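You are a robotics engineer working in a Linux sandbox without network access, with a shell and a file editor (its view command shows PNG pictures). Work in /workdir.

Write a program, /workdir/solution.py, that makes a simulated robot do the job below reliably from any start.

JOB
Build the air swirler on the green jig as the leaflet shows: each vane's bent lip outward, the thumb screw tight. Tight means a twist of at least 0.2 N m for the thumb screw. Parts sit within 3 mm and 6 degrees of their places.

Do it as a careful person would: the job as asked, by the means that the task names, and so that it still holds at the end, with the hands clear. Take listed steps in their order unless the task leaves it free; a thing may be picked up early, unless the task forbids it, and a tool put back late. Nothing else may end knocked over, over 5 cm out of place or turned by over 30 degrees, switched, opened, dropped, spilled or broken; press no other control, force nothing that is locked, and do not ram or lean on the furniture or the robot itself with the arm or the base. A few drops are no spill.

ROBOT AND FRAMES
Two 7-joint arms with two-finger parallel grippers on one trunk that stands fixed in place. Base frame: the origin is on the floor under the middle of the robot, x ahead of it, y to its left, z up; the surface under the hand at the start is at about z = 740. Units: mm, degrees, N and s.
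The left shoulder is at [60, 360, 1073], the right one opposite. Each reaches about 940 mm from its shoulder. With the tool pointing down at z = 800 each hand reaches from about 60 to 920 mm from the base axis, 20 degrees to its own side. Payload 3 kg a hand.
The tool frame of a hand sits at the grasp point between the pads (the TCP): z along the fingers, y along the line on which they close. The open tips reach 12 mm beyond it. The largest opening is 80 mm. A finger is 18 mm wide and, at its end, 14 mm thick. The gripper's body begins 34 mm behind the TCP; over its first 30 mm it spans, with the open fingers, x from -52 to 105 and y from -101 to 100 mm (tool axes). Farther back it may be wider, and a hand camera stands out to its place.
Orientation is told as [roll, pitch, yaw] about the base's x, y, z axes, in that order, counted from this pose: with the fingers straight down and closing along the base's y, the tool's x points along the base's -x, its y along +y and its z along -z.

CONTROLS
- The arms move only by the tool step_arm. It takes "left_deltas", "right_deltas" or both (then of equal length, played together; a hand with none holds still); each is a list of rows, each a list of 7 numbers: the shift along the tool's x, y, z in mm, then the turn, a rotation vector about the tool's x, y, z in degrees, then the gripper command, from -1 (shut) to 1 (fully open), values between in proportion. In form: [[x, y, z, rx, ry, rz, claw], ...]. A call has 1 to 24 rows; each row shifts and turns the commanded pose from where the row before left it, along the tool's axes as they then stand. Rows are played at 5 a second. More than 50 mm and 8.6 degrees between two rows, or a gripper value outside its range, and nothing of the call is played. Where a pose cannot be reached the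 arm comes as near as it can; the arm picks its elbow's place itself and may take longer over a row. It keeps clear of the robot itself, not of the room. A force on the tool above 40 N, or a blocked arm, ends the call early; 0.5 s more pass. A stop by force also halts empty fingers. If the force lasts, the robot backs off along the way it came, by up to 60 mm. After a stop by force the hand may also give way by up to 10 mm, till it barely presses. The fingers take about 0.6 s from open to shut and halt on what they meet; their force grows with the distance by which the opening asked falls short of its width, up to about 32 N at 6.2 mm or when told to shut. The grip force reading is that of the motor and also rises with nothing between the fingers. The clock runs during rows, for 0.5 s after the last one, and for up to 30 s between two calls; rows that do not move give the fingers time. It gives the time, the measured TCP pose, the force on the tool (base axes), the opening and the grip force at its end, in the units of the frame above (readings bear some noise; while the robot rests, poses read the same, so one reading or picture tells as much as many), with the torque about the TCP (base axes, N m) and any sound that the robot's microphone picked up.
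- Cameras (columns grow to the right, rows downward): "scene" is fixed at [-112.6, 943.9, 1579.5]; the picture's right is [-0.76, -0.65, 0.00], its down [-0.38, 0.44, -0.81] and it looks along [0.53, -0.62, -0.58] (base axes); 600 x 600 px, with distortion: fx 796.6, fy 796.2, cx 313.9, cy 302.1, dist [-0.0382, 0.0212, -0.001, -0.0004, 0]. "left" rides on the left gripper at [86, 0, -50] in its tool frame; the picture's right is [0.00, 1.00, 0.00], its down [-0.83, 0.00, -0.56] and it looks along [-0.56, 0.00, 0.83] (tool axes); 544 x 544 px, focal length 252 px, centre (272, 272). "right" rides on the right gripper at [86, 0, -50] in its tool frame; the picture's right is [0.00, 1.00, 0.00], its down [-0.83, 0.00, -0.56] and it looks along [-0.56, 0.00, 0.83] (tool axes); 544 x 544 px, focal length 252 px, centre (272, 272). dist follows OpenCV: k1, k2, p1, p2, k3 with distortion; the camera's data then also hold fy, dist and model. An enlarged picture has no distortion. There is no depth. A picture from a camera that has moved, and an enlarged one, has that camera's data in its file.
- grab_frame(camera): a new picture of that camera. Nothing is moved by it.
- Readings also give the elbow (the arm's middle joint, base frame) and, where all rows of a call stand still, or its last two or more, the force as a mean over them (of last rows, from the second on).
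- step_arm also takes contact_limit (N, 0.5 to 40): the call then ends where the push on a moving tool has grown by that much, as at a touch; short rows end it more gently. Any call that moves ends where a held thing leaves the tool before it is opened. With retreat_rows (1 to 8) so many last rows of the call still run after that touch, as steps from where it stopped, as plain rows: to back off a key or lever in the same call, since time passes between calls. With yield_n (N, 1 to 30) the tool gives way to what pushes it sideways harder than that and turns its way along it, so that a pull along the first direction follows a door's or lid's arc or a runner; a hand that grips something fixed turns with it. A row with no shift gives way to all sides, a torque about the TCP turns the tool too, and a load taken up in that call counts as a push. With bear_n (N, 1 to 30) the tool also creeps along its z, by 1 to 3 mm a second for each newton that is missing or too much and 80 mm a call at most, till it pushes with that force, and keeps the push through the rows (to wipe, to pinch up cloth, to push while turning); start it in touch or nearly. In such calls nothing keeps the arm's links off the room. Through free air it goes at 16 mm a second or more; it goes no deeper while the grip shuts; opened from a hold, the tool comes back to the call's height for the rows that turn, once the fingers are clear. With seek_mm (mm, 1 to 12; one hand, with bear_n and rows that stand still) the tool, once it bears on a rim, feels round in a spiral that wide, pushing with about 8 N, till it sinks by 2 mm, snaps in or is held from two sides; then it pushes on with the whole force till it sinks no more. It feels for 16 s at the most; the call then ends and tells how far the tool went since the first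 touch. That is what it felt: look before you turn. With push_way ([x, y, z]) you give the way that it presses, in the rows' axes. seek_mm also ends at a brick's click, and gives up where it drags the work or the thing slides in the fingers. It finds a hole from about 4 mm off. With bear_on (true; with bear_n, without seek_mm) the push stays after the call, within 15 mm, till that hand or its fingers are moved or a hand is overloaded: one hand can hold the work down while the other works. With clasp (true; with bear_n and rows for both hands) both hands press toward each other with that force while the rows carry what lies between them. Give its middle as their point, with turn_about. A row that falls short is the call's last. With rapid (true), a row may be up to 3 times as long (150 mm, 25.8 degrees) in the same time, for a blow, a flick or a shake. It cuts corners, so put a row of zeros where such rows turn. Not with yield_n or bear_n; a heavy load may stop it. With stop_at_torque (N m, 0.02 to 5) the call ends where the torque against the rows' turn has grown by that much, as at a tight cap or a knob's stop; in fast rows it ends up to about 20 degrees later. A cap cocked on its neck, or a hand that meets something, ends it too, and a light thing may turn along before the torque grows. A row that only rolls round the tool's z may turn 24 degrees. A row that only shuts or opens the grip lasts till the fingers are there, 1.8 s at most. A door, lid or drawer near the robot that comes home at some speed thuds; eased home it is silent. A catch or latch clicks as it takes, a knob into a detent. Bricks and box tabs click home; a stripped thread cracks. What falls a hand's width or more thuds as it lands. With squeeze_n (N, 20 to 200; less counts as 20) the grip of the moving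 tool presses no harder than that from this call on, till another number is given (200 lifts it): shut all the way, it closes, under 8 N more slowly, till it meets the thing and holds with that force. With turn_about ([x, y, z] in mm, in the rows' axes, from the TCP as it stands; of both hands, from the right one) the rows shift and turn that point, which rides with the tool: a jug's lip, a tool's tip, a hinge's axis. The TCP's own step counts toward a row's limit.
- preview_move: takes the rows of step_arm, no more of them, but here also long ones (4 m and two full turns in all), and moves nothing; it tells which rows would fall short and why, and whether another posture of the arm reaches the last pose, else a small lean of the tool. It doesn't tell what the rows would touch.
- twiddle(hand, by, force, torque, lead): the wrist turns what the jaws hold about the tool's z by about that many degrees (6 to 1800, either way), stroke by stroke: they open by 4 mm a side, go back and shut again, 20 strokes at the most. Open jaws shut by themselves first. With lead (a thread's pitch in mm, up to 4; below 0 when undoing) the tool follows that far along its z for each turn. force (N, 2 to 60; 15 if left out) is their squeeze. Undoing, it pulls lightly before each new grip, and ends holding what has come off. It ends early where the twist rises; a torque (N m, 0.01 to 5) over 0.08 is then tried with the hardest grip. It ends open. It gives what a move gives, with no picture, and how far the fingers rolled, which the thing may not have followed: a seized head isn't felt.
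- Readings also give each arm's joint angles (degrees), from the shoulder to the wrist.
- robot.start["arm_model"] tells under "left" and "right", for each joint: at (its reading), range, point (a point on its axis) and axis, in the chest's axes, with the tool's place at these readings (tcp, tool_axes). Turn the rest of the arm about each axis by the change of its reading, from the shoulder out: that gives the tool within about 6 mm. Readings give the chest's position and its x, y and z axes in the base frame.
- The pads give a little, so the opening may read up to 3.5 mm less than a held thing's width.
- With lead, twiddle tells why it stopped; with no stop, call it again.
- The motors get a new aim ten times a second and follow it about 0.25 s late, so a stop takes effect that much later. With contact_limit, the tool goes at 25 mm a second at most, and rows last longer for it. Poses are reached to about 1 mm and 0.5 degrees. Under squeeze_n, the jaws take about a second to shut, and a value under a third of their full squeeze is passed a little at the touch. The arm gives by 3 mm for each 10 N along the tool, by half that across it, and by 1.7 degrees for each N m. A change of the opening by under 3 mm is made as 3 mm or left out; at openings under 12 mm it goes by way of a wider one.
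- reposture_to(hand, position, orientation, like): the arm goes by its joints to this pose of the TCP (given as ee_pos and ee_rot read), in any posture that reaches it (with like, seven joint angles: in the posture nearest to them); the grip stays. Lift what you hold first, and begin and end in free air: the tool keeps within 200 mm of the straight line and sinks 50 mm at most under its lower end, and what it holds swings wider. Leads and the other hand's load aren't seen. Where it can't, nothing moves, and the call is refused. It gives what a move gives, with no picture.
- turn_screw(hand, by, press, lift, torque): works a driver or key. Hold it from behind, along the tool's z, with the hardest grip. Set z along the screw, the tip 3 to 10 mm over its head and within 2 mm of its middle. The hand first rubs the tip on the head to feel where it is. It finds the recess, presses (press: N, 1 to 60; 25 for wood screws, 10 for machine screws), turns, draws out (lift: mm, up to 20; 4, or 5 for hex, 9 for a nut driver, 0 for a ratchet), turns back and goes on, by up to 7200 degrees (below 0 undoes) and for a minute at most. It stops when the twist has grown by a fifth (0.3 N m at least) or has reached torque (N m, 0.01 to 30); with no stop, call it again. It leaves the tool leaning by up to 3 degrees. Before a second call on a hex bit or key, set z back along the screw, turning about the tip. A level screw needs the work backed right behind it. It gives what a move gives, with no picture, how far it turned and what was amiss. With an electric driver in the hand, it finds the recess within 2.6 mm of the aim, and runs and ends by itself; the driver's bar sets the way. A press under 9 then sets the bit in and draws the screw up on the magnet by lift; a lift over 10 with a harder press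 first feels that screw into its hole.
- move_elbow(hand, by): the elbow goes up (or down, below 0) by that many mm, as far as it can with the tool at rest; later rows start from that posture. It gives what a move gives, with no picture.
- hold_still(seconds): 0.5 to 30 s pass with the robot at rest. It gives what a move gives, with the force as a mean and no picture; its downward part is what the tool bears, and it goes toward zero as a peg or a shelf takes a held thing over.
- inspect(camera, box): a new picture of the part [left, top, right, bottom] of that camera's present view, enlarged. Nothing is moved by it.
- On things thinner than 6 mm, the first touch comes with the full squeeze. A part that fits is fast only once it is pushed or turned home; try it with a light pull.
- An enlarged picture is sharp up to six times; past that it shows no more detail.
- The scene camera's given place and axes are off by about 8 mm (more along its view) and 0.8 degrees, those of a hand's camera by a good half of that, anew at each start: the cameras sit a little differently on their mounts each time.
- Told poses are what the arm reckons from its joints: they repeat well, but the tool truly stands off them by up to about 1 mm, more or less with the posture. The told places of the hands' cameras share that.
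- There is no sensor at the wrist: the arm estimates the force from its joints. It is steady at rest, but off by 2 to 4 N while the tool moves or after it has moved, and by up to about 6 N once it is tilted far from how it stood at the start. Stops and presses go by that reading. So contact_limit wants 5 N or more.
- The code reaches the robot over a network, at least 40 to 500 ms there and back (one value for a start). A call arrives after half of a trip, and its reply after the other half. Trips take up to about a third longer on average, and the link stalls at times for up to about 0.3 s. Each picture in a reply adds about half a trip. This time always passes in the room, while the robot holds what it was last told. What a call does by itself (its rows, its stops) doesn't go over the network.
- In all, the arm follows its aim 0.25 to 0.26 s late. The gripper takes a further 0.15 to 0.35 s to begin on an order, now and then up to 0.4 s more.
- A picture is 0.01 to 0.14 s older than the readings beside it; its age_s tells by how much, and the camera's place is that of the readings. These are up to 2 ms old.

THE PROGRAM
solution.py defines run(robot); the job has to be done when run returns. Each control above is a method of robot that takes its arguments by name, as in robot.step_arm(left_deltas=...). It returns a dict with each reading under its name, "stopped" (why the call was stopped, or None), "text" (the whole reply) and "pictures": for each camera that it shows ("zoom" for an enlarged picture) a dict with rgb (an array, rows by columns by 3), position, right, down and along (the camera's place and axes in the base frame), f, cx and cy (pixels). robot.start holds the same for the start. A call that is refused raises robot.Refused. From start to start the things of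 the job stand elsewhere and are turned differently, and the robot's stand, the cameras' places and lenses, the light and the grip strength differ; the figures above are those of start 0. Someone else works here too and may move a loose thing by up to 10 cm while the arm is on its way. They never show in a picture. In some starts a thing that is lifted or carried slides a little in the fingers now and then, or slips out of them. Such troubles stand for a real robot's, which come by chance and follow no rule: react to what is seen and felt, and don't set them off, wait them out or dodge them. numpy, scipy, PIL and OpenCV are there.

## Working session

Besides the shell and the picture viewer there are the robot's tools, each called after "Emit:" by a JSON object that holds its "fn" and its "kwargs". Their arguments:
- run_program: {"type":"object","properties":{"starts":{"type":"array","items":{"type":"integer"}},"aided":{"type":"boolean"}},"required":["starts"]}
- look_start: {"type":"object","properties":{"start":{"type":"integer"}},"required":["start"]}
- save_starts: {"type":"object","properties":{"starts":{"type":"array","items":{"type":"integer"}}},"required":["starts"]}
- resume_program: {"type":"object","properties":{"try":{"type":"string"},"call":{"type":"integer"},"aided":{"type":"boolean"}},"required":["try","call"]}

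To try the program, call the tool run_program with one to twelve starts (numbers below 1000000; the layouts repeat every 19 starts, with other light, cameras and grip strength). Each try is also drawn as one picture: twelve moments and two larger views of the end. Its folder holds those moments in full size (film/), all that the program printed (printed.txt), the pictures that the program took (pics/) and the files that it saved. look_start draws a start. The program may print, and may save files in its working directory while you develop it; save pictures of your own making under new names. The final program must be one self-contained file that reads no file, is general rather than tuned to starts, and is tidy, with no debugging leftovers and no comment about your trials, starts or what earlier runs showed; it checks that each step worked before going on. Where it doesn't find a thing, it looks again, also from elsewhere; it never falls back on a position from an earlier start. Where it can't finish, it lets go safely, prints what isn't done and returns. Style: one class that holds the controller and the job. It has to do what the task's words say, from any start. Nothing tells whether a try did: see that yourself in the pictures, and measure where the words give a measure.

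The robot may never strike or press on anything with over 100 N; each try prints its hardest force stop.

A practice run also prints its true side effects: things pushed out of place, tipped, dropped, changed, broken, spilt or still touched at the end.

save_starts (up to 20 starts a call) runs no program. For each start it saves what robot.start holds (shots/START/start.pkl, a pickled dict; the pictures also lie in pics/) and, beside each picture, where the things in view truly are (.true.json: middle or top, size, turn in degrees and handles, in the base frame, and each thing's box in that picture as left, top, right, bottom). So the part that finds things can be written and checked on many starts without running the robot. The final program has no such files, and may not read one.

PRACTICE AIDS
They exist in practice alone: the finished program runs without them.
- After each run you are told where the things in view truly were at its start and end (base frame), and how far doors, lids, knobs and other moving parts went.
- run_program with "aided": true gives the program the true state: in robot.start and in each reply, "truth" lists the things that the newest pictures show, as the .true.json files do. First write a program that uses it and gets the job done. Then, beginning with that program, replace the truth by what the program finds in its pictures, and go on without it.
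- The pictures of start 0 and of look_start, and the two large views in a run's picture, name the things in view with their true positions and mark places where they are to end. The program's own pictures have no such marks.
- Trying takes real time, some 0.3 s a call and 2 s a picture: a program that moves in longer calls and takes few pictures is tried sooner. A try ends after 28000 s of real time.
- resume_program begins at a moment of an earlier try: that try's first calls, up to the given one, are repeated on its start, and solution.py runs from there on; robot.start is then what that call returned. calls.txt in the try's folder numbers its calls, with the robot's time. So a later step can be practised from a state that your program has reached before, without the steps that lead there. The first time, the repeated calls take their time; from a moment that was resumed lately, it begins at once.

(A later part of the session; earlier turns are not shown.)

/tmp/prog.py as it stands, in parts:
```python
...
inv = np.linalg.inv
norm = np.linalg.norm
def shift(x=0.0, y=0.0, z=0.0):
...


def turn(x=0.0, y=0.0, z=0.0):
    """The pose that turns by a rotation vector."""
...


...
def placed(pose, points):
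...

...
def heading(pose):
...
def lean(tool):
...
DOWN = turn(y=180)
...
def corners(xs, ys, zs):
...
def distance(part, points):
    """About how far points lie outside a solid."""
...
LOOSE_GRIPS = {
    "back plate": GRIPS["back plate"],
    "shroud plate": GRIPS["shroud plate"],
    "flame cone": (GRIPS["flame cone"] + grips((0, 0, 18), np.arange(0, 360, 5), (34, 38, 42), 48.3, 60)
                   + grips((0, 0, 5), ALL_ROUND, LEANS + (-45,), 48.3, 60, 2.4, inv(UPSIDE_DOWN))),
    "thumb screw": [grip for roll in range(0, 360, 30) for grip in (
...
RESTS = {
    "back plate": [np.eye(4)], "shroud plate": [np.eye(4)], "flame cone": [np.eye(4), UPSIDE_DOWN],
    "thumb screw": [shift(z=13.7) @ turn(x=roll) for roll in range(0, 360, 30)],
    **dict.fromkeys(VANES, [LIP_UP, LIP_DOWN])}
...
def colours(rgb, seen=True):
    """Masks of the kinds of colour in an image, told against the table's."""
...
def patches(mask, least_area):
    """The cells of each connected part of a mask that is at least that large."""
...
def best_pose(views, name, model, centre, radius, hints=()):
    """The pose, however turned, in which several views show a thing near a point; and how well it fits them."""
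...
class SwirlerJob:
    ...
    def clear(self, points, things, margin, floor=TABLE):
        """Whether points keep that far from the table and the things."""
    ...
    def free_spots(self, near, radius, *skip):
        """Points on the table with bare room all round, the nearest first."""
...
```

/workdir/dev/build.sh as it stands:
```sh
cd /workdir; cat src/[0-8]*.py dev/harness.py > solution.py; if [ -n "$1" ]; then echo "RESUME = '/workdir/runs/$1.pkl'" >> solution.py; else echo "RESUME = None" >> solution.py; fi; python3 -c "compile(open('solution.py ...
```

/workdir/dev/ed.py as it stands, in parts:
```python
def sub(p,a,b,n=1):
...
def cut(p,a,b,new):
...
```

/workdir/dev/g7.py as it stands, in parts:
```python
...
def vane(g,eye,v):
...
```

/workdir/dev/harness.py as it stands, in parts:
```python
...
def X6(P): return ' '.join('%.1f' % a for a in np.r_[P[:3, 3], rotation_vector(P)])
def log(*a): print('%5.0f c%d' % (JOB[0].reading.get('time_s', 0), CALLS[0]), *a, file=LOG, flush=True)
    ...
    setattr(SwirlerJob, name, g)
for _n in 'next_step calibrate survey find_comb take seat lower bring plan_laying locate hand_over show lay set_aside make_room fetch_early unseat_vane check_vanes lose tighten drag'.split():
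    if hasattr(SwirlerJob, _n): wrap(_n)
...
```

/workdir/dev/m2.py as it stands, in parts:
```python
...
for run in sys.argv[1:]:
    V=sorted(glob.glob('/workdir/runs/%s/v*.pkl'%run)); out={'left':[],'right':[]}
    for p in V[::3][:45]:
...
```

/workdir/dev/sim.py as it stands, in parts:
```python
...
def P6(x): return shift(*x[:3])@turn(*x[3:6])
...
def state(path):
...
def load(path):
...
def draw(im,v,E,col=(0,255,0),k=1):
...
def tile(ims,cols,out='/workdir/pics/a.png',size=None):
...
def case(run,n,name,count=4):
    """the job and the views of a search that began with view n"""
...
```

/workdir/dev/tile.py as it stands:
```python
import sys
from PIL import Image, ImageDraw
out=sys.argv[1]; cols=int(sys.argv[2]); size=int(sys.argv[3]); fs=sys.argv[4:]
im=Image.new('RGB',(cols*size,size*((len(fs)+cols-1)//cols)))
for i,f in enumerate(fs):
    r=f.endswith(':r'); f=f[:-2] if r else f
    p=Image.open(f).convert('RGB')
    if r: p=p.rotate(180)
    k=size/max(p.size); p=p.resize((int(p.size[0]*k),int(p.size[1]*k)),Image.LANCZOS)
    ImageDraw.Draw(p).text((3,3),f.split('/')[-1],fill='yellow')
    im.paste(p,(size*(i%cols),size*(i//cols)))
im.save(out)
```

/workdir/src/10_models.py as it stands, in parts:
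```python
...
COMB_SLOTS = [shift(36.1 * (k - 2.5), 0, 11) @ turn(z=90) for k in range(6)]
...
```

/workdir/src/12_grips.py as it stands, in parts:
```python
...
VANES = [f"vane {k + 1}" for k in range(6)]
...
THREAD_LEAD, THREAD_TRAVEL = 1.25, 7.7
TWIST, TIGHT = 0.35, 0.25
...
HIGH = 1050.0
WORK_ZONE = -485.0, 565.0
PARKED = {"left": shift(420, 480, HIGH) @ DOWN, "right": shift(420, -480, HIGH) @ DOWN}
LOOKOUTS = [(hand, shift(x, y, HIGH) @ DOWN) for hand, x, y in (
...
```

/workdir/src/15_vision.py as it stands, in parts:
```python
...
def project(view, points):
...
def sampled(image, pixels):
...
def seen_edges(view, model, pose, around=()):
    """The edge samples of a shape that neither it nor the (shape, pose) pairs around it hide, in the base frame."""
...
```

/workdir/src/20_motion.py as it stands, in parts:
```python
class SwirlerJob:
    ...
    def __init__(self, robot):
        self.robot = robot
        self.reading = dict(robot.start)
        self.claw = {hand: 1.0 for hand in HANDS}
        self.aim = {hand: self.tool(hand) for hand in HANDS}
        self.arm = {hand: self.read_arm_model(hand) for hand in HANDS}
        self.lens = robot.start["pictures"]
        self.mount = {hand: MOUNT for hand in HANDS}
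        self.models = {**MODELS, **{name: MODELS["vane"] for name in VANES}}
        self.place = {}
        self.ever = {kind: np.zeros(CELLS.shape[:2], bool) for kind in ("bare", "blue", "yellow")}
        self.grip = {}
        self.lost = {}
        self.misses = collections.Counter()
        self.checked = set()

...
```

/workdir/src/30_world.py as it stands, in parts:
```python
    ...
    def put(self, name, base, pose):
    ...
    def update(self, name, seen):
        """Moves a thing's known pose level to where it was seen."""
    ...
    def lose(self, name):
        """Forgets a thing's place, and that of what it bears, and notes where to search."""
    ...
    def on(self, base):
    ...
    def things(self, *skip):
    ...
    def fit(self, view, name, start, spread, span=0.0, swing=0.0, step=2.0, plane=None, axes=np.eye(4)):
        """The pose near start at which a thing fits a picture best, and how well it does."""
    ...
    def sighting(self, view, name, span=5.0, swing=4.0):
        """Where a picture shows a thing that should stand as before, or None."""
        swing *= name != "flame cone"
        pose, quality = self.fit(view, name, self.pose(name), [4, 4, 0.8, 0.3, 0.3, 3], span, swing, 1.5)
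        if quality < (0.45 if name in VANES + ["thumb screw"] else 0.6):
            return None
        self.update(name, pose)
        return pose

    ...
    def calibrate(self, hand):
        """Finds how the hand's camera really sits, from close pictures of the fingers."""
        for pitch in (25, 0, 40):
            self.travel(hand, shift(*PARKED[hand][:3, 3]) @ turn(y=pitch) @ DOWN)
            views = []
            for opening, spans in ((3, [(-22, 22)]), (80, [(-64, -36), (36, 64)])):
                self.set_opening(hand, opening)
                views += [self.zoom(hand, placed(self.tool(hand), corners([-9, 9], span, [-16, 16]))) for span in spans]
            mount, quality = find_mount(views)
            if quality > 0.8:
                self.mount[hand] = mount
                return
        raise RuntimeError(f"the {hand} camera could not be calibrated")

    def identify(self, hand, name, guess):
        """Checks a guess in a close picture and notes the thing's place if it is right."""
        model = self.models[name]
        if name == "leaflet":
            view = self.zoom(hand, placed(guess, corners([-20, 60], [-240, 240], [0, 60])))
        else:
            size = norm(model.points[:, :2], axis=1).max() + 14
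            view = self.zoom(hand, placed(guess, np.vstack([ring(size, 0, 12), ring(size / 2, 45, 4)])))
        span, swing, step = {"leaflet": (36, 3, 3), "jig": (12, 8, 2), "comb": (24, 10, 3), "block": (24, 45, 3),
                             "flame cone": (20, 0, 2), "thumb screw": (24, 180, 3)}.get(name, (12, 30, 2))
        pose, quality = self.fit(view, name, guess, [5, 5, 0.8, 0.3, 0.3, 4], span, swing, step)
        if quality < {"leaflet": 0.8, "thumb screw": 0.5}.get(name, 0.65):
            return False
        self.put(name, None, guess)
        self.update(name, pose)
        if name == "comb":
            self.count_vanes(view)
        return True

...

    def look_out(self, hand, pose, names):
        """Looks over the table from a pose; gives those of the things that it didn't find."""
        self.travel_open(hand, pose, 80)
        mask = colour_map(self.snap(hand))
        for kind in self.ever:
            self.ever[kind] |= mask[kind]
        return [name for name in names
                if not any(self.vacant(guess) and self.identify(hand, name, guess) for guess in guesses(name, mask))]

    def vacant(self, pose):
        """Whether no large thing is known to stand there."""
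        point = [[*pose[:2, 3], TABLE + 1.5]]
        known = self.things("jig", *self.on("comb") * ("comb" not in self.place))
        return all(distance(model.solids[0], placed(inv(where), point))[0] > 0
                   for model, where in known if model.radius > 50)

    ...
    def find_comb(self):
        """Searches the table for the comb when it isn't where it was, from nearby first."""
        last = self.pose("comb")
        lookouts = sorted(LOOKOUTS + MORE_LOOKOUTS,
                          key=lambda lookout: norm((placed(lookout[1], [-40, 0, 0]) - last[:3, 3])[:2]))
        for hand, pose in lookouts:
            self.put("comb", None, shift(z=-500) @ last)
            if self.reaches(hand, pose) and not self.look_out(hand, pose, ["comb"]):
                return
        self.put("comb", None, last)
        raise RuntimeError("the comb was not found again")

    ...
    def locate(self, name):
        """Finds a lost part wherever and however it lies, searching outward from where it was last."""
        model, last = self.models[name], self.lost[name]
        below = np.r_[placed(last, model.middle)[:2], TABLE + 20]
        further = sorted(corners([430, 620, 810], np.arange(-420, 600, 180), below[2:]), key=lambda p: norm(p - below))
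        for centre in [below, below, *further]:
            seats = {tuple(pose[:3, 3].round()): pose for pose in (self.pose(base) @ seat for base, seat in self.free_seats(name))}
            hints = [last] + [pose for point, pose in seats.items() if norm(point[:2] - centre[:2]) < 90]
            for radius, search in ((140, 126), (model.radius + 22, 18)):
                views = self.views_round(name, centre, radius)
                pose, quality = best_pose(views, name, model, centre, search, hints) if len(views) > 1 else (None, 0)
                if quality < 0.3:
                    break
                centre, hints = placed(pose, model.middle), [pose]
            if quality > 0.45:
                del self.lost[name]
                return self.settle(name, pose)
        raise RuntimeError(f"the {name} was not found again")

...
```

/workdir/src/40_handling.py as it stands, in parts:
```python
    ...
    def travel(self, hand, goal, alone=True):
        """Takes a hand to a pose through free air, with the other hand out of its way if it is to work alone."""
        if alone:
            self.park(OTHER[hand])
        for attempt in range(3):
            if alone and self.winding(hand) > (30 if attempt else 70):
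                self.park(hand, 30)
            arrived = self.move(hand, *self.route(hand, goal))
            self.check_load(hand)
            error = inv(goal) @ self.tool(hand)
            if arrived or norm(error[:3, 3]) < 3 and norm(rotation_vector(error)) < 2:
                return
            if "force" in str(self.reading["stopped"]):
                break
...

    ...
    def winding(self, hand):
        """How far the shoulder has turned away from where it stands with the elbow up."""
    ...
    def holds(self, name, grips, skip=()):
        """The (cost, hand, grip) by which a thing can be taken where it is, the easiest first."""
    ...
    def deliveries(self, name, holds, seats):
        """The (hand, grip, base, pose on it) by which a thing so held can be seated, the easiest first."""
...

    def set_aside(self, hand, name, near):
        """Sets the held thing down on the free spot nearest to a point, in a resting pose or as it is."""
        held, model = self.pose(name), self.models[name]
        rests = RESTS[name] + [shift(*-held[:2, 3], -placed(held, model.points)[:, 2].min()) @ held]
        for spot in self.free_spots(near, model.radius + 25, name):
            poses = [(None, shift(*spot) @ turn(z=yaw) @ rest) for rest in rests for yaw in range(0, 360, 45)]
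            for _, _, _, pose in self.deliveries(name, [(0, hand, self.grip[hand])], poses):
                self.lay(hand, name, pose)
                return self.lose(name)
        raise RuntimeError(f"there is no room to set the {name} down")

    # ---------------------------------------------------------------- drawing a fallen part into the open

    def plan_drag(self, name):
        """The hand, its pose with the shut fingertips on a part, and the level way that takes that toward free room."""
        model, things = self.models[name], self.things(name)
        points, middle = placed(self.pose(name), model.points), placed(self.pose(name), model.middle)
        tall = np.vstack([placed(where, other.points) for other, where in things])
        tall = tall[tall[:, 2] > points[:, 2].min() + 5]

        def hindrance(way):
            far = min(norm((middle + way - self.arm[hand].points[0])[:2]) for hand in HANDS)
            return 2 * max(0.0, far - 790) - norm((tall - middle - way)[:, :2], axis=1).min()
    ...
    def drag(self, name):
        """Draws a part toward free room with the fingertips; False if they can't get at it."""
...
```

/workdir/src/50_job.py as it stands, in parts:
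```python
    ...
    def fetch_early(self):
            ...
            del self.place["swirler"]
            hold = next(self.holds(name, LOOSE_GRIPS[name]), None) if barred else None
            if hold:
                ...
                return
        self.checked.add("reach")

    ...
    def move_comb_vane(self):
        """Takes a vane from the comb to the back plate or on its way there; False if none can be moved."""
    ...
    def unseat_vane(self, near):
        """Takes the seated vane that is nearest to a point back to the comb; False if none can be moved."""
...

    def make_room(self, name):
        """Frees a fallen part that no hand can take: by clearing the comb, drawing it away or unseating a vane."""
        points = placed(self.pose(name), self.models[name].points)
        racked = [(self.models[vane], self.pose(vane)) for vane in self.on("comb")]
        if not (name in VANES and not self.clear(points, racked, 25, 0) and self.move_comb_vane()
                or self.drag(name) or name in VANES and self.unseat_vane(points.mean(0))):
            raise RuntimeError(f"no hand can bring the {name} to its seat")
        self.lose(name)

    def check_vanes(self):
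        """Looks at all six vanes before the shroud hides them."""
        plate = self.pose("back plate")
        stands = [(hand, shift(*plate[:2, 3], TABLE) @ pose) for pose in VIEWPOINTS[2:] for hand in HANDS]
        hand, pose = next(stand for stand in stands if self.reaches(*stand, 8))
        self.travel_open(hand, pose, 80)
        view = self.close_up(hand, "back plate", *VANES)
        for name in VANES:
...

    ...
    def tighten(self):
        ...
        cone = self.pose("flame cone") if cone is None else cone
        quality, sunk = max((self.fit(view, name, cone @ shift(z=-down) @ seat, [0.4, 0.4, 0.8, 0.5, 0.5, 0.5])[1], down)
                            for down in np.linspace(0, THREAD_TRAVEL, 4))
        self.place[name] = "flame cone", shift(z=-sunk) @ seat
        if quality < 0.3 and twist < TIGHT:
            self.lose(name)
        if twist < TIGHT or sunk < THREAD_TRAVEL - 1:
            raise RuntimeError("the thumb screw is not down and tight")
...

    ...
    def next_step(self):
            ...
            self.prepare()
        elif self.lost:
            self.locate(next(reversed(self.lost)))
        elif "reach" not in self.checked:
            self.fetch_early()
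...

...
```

```bash
cd /workdir/dev; cat > e_tmp.py <<'E'
from ed import *
# screw height
sub('src/50_job.py','''        quality, sunk = max((self.fit(view, name, cone @ shift(z=-down) @ seat, [0.4, 0.4, 0.8, 0.5, 0.5, 0.5])[1], down)
                            for down in np.linspace(0, THREAD_TRAVEL, 4))
        self.place[name] = "flame cone", shift(z=-sunk) @ seat
        if quality < 0.3 and twist < TIGHT:
            self.lose(name)
        if twist < TIGHT or sunk < THREAD_TRAVEL - 1:''','''        seen, quality = max((self.fit(view, name, cone @ shift(z=-down) @ seat, [0.4, 0.4, 0.8, 0.5, 0.5, 0.5])
                             for down in np.linspace(0, THREAD_TRAVEL, 4)), key=lambda fit: fit[1])
        if quality > 0.55:
            sunk = float(np.clip((seat - inv(cone) @ seen)[2, 3], 0, THREAD_TRAVEL))
        self.place[name] = "flame cone", shift(z=-sunk) @ seat
        if quality < 0.4 and twist < TIGHT:
            self.lose(name)
        if twist < TIGHT or sunk < THREAD_TRAVEL - 2.5:''')
# parking
sub('src/12_grips.py','''PARKED = {"left": shift(420, 480, HIGH) @ DOWN, "right": shift(420, -480, HIGH) @ DOWN}''','''PARKED = {"left": shift(700, 480, HIGH) @ DOWN, "right": shift(700, -480, HIGH) @ DOWN}
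OUT_OF_SIGHT = shift(z=-500)''')
sub('src/30_world.py','''            self.travel(hand, shift(*PARKED[hand][:3, 3]) @ turn(y=pitch) @ DOWN)''','''            self.travel(hand, shift(420, PARKED[hand][1, 3], HIGH) @ turn(y=pitch) @ DOWN)''')
sub('src/40_handling.py','''            if alone and self.winding(hand) > (30 if attempt else 70):''','''            if alone and self.winding(hand) > (30 if attempt else 120 if self.on(hand) else 70):''')
# comb
sub('src/20_motion.py','''        self.place = {}
''','''        self.place = {"comb": (None, OUT_OF_SIGHT), **{name: ("comb", slot) for name, slot in zip(VANES, COMB_SLOTS)}}
''')
sub('src/30_world.py','''        if quality < (0.45 if name in VANES + ["thumb screw"] else 0.6):''','''        if quality < (0.45 if name in VANES + ["thumb screw"] else 0.82 if name == "comb" else 0.6):''')
sub('src/30_world.py','''            size = norm(model.points[:, :2], axis=1).max() + 14
''','''            size = norm(model.points[:, :2], axis=1).max() + (40 if name == "comb" else 14)
''')
sub('src/30_world.py','"comb": (24, 10, 3)','"comb": (45, 10, 3)')
cut('src/30_world.py','''        if quality < {"leaflet": 0.8''','''    def look_out(''','''        if quality < {"leaflet": 0.8, "thumb screw": 0.5, "comb": 0.4}.get(name, 0.65):
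            return False
        self.put(name, None, guess)
        self.update(name, pose)
        return name != "comb" or self.confirm_comb(view)

    def confirm_comb(self, view):
        """Fits the comb again with its vanes in it, turned the way that their lips point; True if it is there."""
        comb, fits = self.pose("comb"), []
        for spin in (0, 180):
            self.put("comb", None, comb @ turn(z=spin))
            if self.sighting(view, "comb", 9, 2) is not None:
                scores = [self.fit(view, name, self.pose(name), [0.5] * 6)[1] for name in self.on("comb")]
                if np.mean(scores + [0.5]) > 0.4:
                    fits.append((sum(scores), self.pose("comb")))
        self.put("comb", None, max(fits, key=lambda fit: fit[0])[1] if fits else OUT_OF_SIGHT)
        return bool(fits)

''')
sub('src/30_world.py','''        known = self.things("jig", *self.on("comb") * ("comb" not in self.place))
        return all(distance(model.solids[0], placed(inv(where), point))[0] > 0
                   for model, where in known if model.radius > 50)''','''        return all(distance(model.solids[0], placed(inv(where), point))[0] > 0
                   for model, where in self.things("jig") if model.radius > 50)''')
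sub('src/30_world.py','''        for hand, pose in lookouts:
            self.put("comb", None, shift(z=-500) @ last)
''','''        self.put("comb", None, OUT_OF_SIGHT)
        for hand, pose in lookouts:
''')
sub('src/30_world.py','''            if quality > 0.45:
                del self.lost[name]''','''            if quality > (0.6 if "plate" in name else 0.45):
                del self.lost[name]''')
E
python3 e_tmp.py; cat ed.py | head -20; cat > t5.py <<'E'
from sim import *
import multiprocessing as mp
C=[]
for run in sorted(glob.glob('/workdir/runs/02[45]_start*')):
    for l in open(run+'/log.txt'):
        m=re.match(r' *(\d+) c\d+ +fit v(\d+) comb q([\d.]+) d (.*) <(\d+) (-?\d+) \d+ h(-?\d+)',l)
        if '> take' in l: break
        if m: C.append((run[14:],int(m[2]),float(m[3]),np.array(m[4].split(),float),shift(float(m[5]),float(m[6]),740)@turn(z=float(m[7]))))
def one(c):
    run,n,q0,d,P=c; j,(v,)=case(run,n,'comb',1); j.lost={}
    j.place.update({"comb": (None, OUT_OF_SIGHT), **{name: ("comb", slot) for name, slot in zip(VANES, COMB_SLOTS)}})
    guess=P@inv(P6(d)); guess=shift(*guess[:2,3],740)@turn(z=heading(guess)); j.zoom=lambda *a:v
    ok=j.identify(v.hand,'comb',guess); p=j.pose('comb')
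    return '%s:%d %s'%(run[-2:],n,'(%.0f %.0f %.0f)'%(*p[:2,3],heading(p)) if ok else '-')
with mp.Pool(2) as P: print('; '.join(P.imap(one,C)))
E
python3 t5.py
```

```text
def sub(p,a,b,n=1):
    p='/workdir/'+p; s=open(p).read(); assert a in s,(p,a); open(p,'w').write(s.replace(a,b) if n==0 else s.replace(a,b,n))
def cut(p,a,b,new):
    p='/workdir/'+p; s=open(p).read(); i=s.index(a); k=s.index(b,i) if b else len(s); open(p,'w').write(s[:i]+new+s[k:])
57:15 -; 57:20 (519 -195 -65); 58:13 -; 58:21 (491 -77 -126); 59:15 -; 59:20 (619 -164 -90); 59:22 (618 -163 -90); 60:19 -; 60:21 (675 -223 -74); 61:17 (709 -156 -98); 61:21 (709 -156 -98); 62:20 (587 -197 -90); 63:13 -; 63:18 -; 63:23 (643 -198 -117); 63:25 (641 -195 -117); 64:20 (659 -258 -71); 64:22 (664 -265 -71); 65:19 (491 -163 -125); 65:21 (490 -162 -125); 66:13 -; 66:17 -; 66:18 -; 66:19 -; 66:24 (738 -195 -88); 66:26 (739 -193 -87); 67:13 -; 67:17 -; 67:25 (632 -204 -83); 67:27 (634 -204 -83); 68:13 -; 68:18 -; 68:24 -; 68:27 (625 -234 -97); 69:12 -; 69:17 -; 69:24 (490 -262 -103); 70:19 (678 -205 -89); 70:21 (676 -203 -89); 71:21 (482 -181 -89); 71:25 (481 -182 -90); 72:18 (589 -145 -80); 73:15 -; 73:20 (581 -48 -52); 74:15 -; 74:21 (548 -160 -78); 75:19 (531 -78 -120); 79:18 (677 -223 -74); 79:20 (676 -222 -74); 80:17 (710 -157 -98); 80:21 (711 -156 -98); 82:13 -; 82:22 (643 -194 -117)
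```

```bash
cd /workdir/dev; cat > e_tmp.py <<'E'
from ed import *
cut('src/40_handling.py','''    def set_aside(''','''    # ---------------------------------------------------------------- drawing''','''    def set_aside(self, hand, name, near):
        """Sets the held thing down on a free spot near a point: at rest, else tipped so that it falls to rest, else as held."""
        held, model = self.pose(name), self.models[name]
        spots = list(itertools.islice(self.free_spots(near, model.radius + 25, name), 30))
        for attitudes in (RESTS[name], [turn(y=-22) @ rest for rest in RESTS[name]], [shift(*-held[:3, 3]) @ held]):
            rests = [shift(z=-placed(pose, model.points)[:, 2].min()) @ pose for pose in attitudes]
            for spot in spots:
                poses = [(None, shift(*spot) @ turn(z=yaw) @ rest) for rest in rests for yaw in range(0, 360, 45)]
                for _, _, _, pose in self.deliveries(name, [(0, hand, self.grip[hand])], poses):
                    self.lay(hand, name, pose)
                    return self.lose(name)
        raise RuntimeError(f"there is no room to set the {name} down")

    def move_away(self, name):
        """Takes a part by any grip and sets it down in the open; False if no hand can take it."""
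        _, hand, grip = next(self.holds(name, LOOSE_GRIPS[name]), (0, None, None))
        if hand:
            self.take(hand, name, grip)
            self.set_aside(hand, name, np.array([520, self.pose(name)[1, 3]]))
        return hand is not None

''')
cut('src/50_job.py','''            hold = next(self.holds(name, LOOSE_GRIPS[name]), None) if barred''','''        self.checked.add("reach")''','''            if barred and self.move_away(name):
                return
''')
cut('src/50_job.py','''    def make_room(''','''    def check_vanes''','''    def make_room(self, name):
        """Frees a fallen part: by moving it away, clearing the comb, drawing it away or unseating a vane."""
        points = placed(self.pose(name), self.models[name].points)
        racked = [(self.models[vane], self.pose(vane)) for vane in self.on("comb")]
        if name in VANES:
            freed = (not self.clear(points, racked, 25, 0) and self.move_comb_vane()
                     or self.drag(name) or self.unseat_vane(points.mean(0)))
        else:
            freed = self.move_away(name) or self.drag(name)
        if not freed:
            raise RuntimeError(f"no hand can bring the {name} to its seat")
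        if name in self.place:
            self.lose(name)

''')
sub('src/50_job.py','''        plate = self.pose("back plate")
        stands =''','''        plate = self.pose("back plate")
        if norm((self.pose("shroud plate") - plate)[:2, 3]) < 135:
            return self.make_room("shroud plate")
        stands =''')
sub('src/50_job.py','''        elif self.lost:
''','''        elif self.lost:
            self.checked.discard("vanes")
''')
sub('dev/harness.py','set_aside make_room','set_aside move_away make_room')
E
python3 e_tmp.py; cat > t4.py <<'E'
from sim import *
for st,n in (('025_start67/s301','thumb screw'),('025_start75/s383','thumb screw')):
    j=state(st)
    def take(hand,name,grip): print('take',hand,X6(j.pose(name)@grip.pose),lean(j.pose(name)@grip.pose)); P=j.pose(name); j.grip[hand]=grip; j.put(name,hand,P)
    def lay(hand,name,pose): print('lay',X6(pose),pose[:3,0].round(2),lean(pose@j.grip[hand].pose))
    j.take,j.lay=take,lay; t=time.time(); print(j.move_away(n),time.time()-t)
E
python3 t4.py; (timeout 550 python3 l5.py | cut -c1-120 | awk '{print}' > /tmp/l5.txt; grep -E "screw|plate|cone" /tmp/l5.txt; grep -c vane /tmp/l5.txt; grep vane /tmp/l5.txt | awk '$(NF-7)<0.55 || $(NF-5)>2' | head -20)
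```

```text
take left [ 461.3  482.3  757.3  -47.1 -128.4  -20.2] 44.89492950613201
lay [533.6 476.4 755.1  72.8 131.9  91. ] [-0.66  0.66  0.37] 23.00000000000001
True 0.37678074836730957
take right [597.3  97.9 757.6 145.2 -51.9  60.2] 44.96043517220809
lay [ 470.    35.1  755.1 -105.4   84.1  -73.1] [-0.   -0.93  0.37] 23.000000000000025
True 0.35526251792907715
57 back plate v27 old 1.05 1.05  | 1.05 d  0.4   0  | 1.05 d  0.0 120 [501. 137. 773.] 22s
57 back plate v36 old 0.99 1.00  | 0.99 d  0.2 120  | 1.00 d  0.1 180 [609.  52. 791.] 21s
58 flame cone v52 old 1.01 1.02  | 0.88 d 33.7 180  | 0.90 d 33.3 179 [ 736. -145.  792.] 8s
60 shroud plate v159 old 0.97 0.94  | 1.00 d  6.1 179  | 1.00 d  6.0 179 [758. 141. 761.] 19s
60 shroud plate v167 old 0.95 1.00  | 1.00 d  0.3   0  | 1.00 d  0.0   0 [759. 149. 760.] 22s
60 flame cone v179 old 0.18 0.20  | 0.92 d 106.9  31  | 0.93 d 107.1  31 [750.  19. 825.] 7s
64 flame cone v148 old 0.89 0.96  | 0.95 d  1.1   0  | 0.38 d 25.1 131 [735.  31. 813.] 8s
66 back plate v41 old 1.05 1.05  | 1.05 d  0.2  60  | 1.05 d  0.0 120 [560. -58. 773.] 21s
51
57 vane 4 v48 old 0.44 0.45  | 0.67 d  1.6   5  | 0.58 d  1.2   5 [ 530. -113.  747.] 9s
59 vane 2 v117 old 0.49 0.39  | 0.69 d 36.9 179  | 0.72 d 36.9 179 [ 634. -159.  763.] 9s
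61 vane 6 v55 old 0.79 0.84  | 0.08 d 138.2 176  | 0.05 d 123.1  87 [408.  17. 794.] 7s
62 vane 5 v52 old 0.36 0.34  | 0.68 d 37.5 109  | 0.77 d 37.5 109 [ 587. -240.  773.] 8s
```

```bash
cd /workdir/dev; grep -E "best v(159|163|167|171)" ../runs/024_start60/log.txt; grep -E "best v(148|152|156)" ../runs/024_start64/log.txt;  grep -E "best v(55|59|63) " ../runs/024_start61/log.txt; cat > t4.py <<'E'
from sim import *
ims=[]
for run,n,name,c,r in (('024_start60',163,'shroud plate',[758,141,761],18),('024_start64',152,'flame cone',[735,31,813],18),('024_start61',55,'vane 6',None,126)):
    j,V=case(run,n,name); m=j.models[name]; V=[v for v in V if v.hand==V[0].hand]
    c=np.r_[placed(V[0].tool,[-70,0,0])[:2],760] if c is None else np.array(c,float)
    P,q=best_pose(V,name,m,c,r); print('best',q,X6(P),placed(P,m.middle).round(), P[:3,2].round(2),c,[X6(v.tool)[:3] for v in V])
    ims+=[draw(v.rgb.copy(),v,seen_edges(v,m,P,v.around)) for v in V]
tile(ims,4,size=400)
E
python3 t4.py
```

```text
 1217 c696   best v159 shroud plate q0.97 [757.6 139.  750.9] 757.8 140.4 757.8 84.0 153.5 -16.3
 1233 c704   best v163 shroud plate q0.94 [757.7 139.8 753.1] 757.6 141.0 760.0 94.2 145.5 -13.1
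 1263 c719   best v167 shroud plate q0.95 [759.6 147.3 752.8] 759.5 148.6 759.7 62.0 163.3 -14.9
 1278 c727   best v171 shroud plate q1.00 [759.4 149.  760.2] 759.3 147.7 753.3 -2.1 14.3 154.6
 1038 c569   best v148 flame cone q0.89 [735.5  30.3 812.3] 735.5 30.3 801.7 -0.0 -0.0 70.8
 1052 c577   best v152 flame cone q0.96 [735.   30.9 812.4] 735.0 30.9 801.9 -0.0 -0.0 55.0
  371 c221   best v55 vane 6 q0.79 [525.9   9.8 744.4] 530.8 -7.8 741.6 3.8 -125.5 -125.5
  386 c229   best v59 vane 6 q0.84 [525.7   9.6 744.5] 530.6 -7.9 741.7 3.7 -125.4 -125.5
best 0.9988938053097345 [757.5 139.9 754.1  -2.3  15.1 154.8] [758. 141. 761.] [0.01 0.19 0.98] [758. 141. 761.] [array([687.3, 138.9, 945.1]), array([757.7, 279.2, 946. ]), array([756.8,  -1.2, 945.1]), array([687.9, 269.2, 945.5])]
best 0.39201079083828444 [722.8  33.8 822.   53.7 116.4  12. ] [731.  32. 816.] [ 0.77 -0.19 -0.61] [735.  31. 813.] [array([665.5,  31.5, 944.6]), array([736. , 171. , 944.3]), array([665.5, 161.2, 944.1]), array([665. , -98.5, 944.2])]
best 0.0843942766733229 [404.4  -0.3 797.4 -91.2   3.4   2.3] [408.  17. 794.] [ 0.01  1.   -0.02] [526.59818754  16.91131252 760.        ] [array([456.6,  17.4, 945. ]), array([527. , 157.1, 945.6]), array([596.5,  16.6, 944.8]), array([ 526.2, -122.8,  944.8])]
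```

View /workdir/pics/a.png

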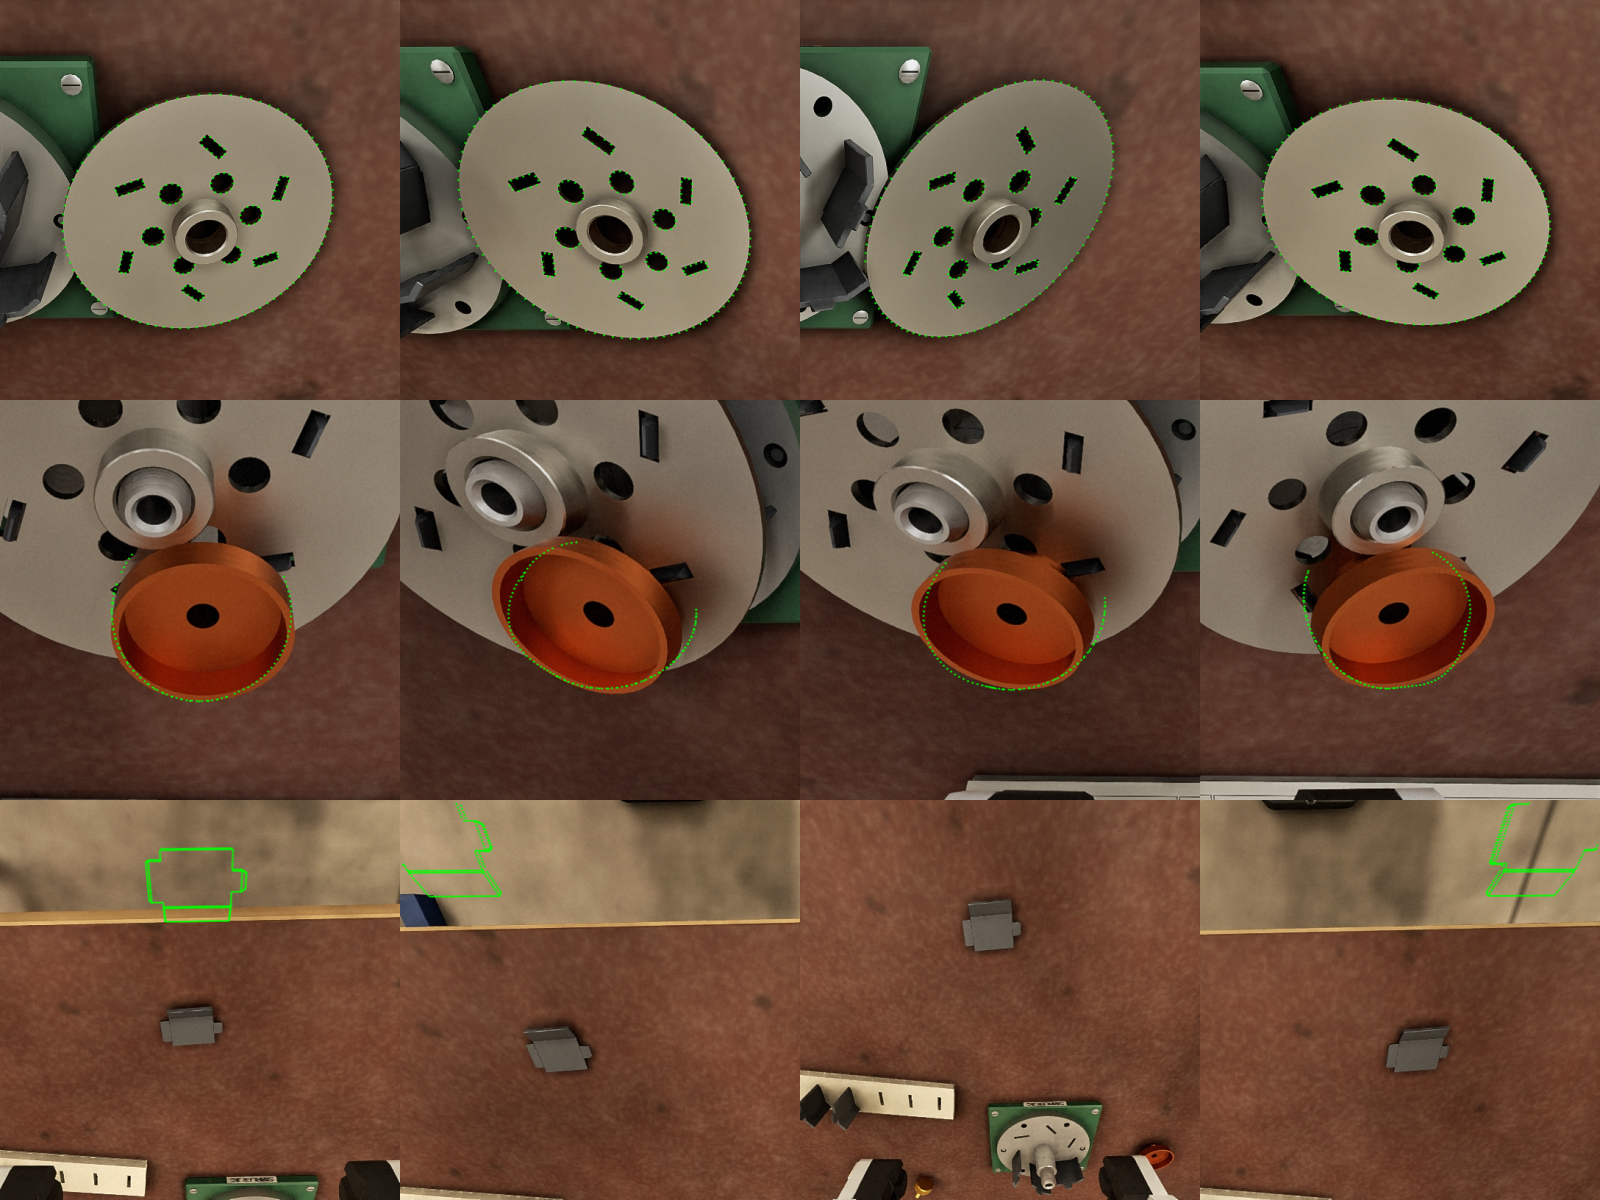

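```bash
cd /workdir/dev; cat > t4.py <<'E'
from sim import *
ims=[]
for run in sorted(glob.glob('/workdir/runs/025_start*')):
    S=sorted(glob.glob(run+'/s*.pkl'),key=lambda p:int(p.split('/s')[-1][:-4])); j=state(S[2][14:-4])
    c=max(patches(j.ever['bare'],0),key=len); r=cv2.boxPoints(cv2.minAreaRect(c[:,:2].astype('f4'))); print(run[-2:],r.round().tolist(),[ (k,m.points.min(0)[:2].round().tolist(),m.points.max(0)[:2].round().tolist()) for k,m in j.models.items() if k.startswith('bin')][:0])
    im=np.dstack([j.ever['bare']*160,j.ever['yellow']*255,j.ever['blue']*255]).astype('u1'); im=np.ascontiguousarray(im)
    cv2.polylines(im,[((r-[260,-660])/2)[:,::-1].astype('i4')],True,(255,255,255)); ims.append(im[::-1,::-1])
tile(ims,4,size=400)
E
python3 t4.py
```

```text
67 [[344.0, 624.0], [344.0, -590.0], [1048.0, -590.0], [1048.0, 624.0]] []
68 [[343.0, 624.0], [354.0, -591.0], [1042.0, -585.0], [1032.0, 630.0]] []
69 [[349.0, 574.0], [357.0, -640.0], [1044.0, -636.0], [1037.0, 578.0]] []
70 [[391.0, -539.0], [1053.0, -541.0], [1057.0, 675.0], [396.0, 678.0]] []
71 [[350.0, -540.0], [1030.0, -540.0], [1030.0, 674.0], [350.0, 674.0]] []
72 [[350.0, -490.0], [1034.0, -490.0], [1034.0, 724.0], [350.0, 724.0]] []
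73 [[347.0, 672.0], [352.0, -541.0], [1049.0, -538.0], [1044.0, 675.0]] []
74 [[350.0, 674.0], [350.0, -538.0], [1052.0, -538.0], [1052.0, 674.0]] []
75 [[348.0, 723.0], [355.0, -495.0], [1041.0, -491.0], [1034.0, 727.0]] []
79 [[394.0, -588.0], [1046.0, -588.0], [1046.0, 628.0], [394.0, 628.0]] []
80 [[442.0, 676.0], [442.0, -542.0], [1042.0, -542.0], [1042.0, 676.0]] []
82 [[394.0, -540.0], [1040.0, -540.0], [1040.0, 676.0], [394.0, 676.0]] []
```

View /workdir/pics/a.png

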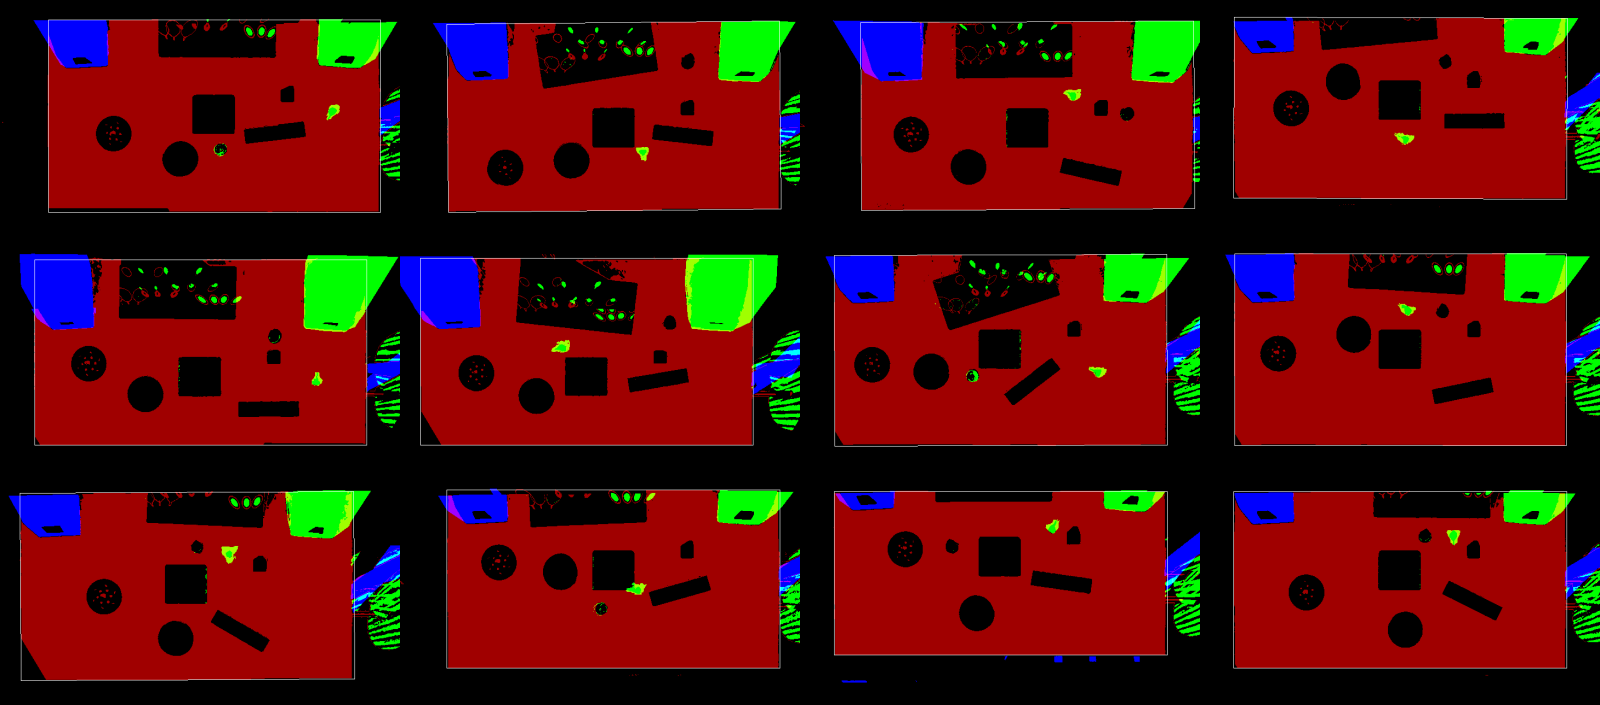

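```bash
cd /workdir/runs; ls 025_start72/pics | head -5; ls 025_start72/film | head -3; python3 ../dev/tile.py ../pics/a.png 4 400 025_start72/pics/000_scene.png 025_start75/pics/000_scene.png 025_start80/pics/000_scene.png 025_start69/pics/000_scene.png $(python3 - <<'E'
import pickle,glob
for run in ('025_start72','025_start75'):
    k=0
    for f in sorted(glob.glob(run+'/v*.pkl'))[:40]:
        d,r=pickle.load(open(f,'rb'))
        if d['hand']=='right' and d['f']<260 and d['tool'][1,3]<-300 and k<2: print(f[:-3]+'jpg'); k+=1
E
)
```

```text
000_left.json
000_left.png
000_right.json
000_right.png
000_scene.json
00_0s.png
01_34s.png
02_70s.png
```

View /workdir/pics/a.png

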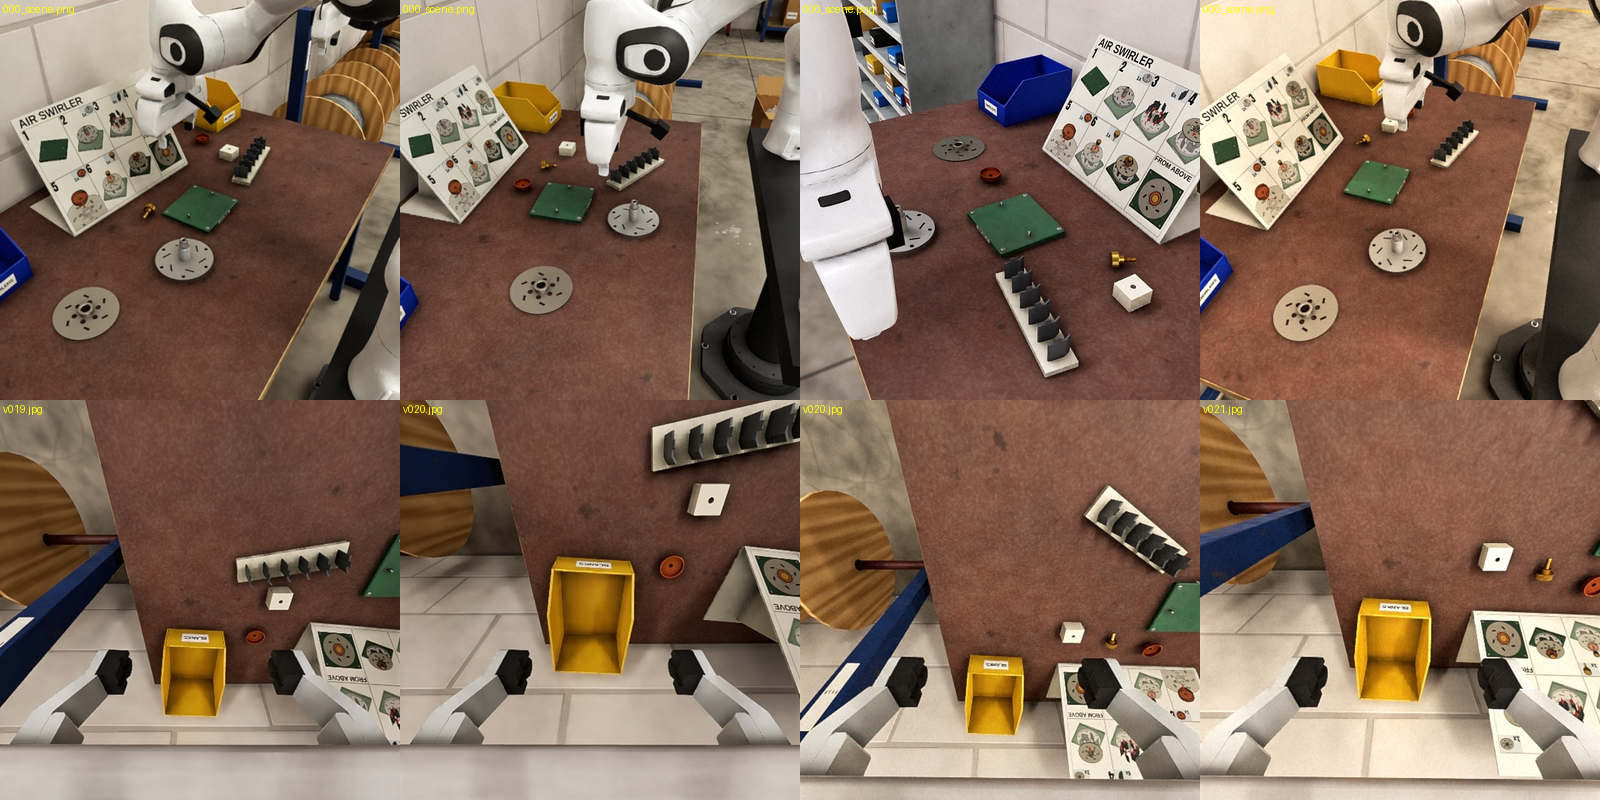

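```bash
cd /workdir/dev; cat > t4.py <<'E'
from sim import *
for run in ('025_start72','025_start75','025_start67','025_start80'):
    G=corners(np.arange(300,1100,5.),np.arange(-900,-400,5.),[0]); ok=np.ones(len(G),bool); cnt=np.zeros(len(G))
    for f in sorted(glob.glob('/workdir/runs/%s/v*.pkl'%run))[:32]:
        v=load(f[14:-4])
        if v.hand=='right' and v.f<260:
            blue=colours(v.rgb.astype('f4'))['blue'].astype('f4')
            for z in (800,850,900):
                p=project(v,G+[0,0,z]); seen=np.all((p>2)&(p<[541,340]),1); s=sampled(blue,p[None].repeat(1,0).reshape(160,-1,2)).ravel()>.5
                ok&=s|~seen; cnt+=seen
    P=G[ok&(cnt>=6)]; print(run,P.min(0),P.max(0)) if len(P) else print(run,'none')
E
python3 t4.py
```

```text
025_start72 none
025_start75 none
025_start67 none
025_start80 none
```

```bash
cd /workdir/dev; cat > t4.py <<'E'
from sim import *
for run in ('025_start72','025_start75','025_start67','025_start80'):
    G=corners(np.arange(300,1100,5.),np.arange(-900,-400,5.),[0]); hit=np.zeros(len(G))
    for f in sorted(glob.glob('/workdir/runs/%s/v*.pkl'%run))[:32]:
        v=load(f[14:-4])
        if v.hand=='right' and v.f<260:
            r=v.rgb.astype('f4'); blue=((r[...,2]+8)/(r[...,0]+8)>1.5).astype('f4')
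            for z in (780,820,860,900):
                p=project(v,G+[0,0,z]); hit+=sampled(blue,p.reshape(160,-1,2)).ravel()>.5
    P=G[hit>=hit.max()-1]; print(run,hit.max(),P.min(0),P.max(0))
E
python3 t4.py
```

```text
025_start72 7.0 [ 605. -600.    0.] [ 655. -525.    0.]
025_start75 9.0 [ 695. -585.    0.] [ 765. -520.    0.]
025_start67 6.0 [ 685. -700.    0.] [ 765. -595.    0.]
025_start80 9.0 [ 765. -620.    0.] [ 840. -570.    0.]
```

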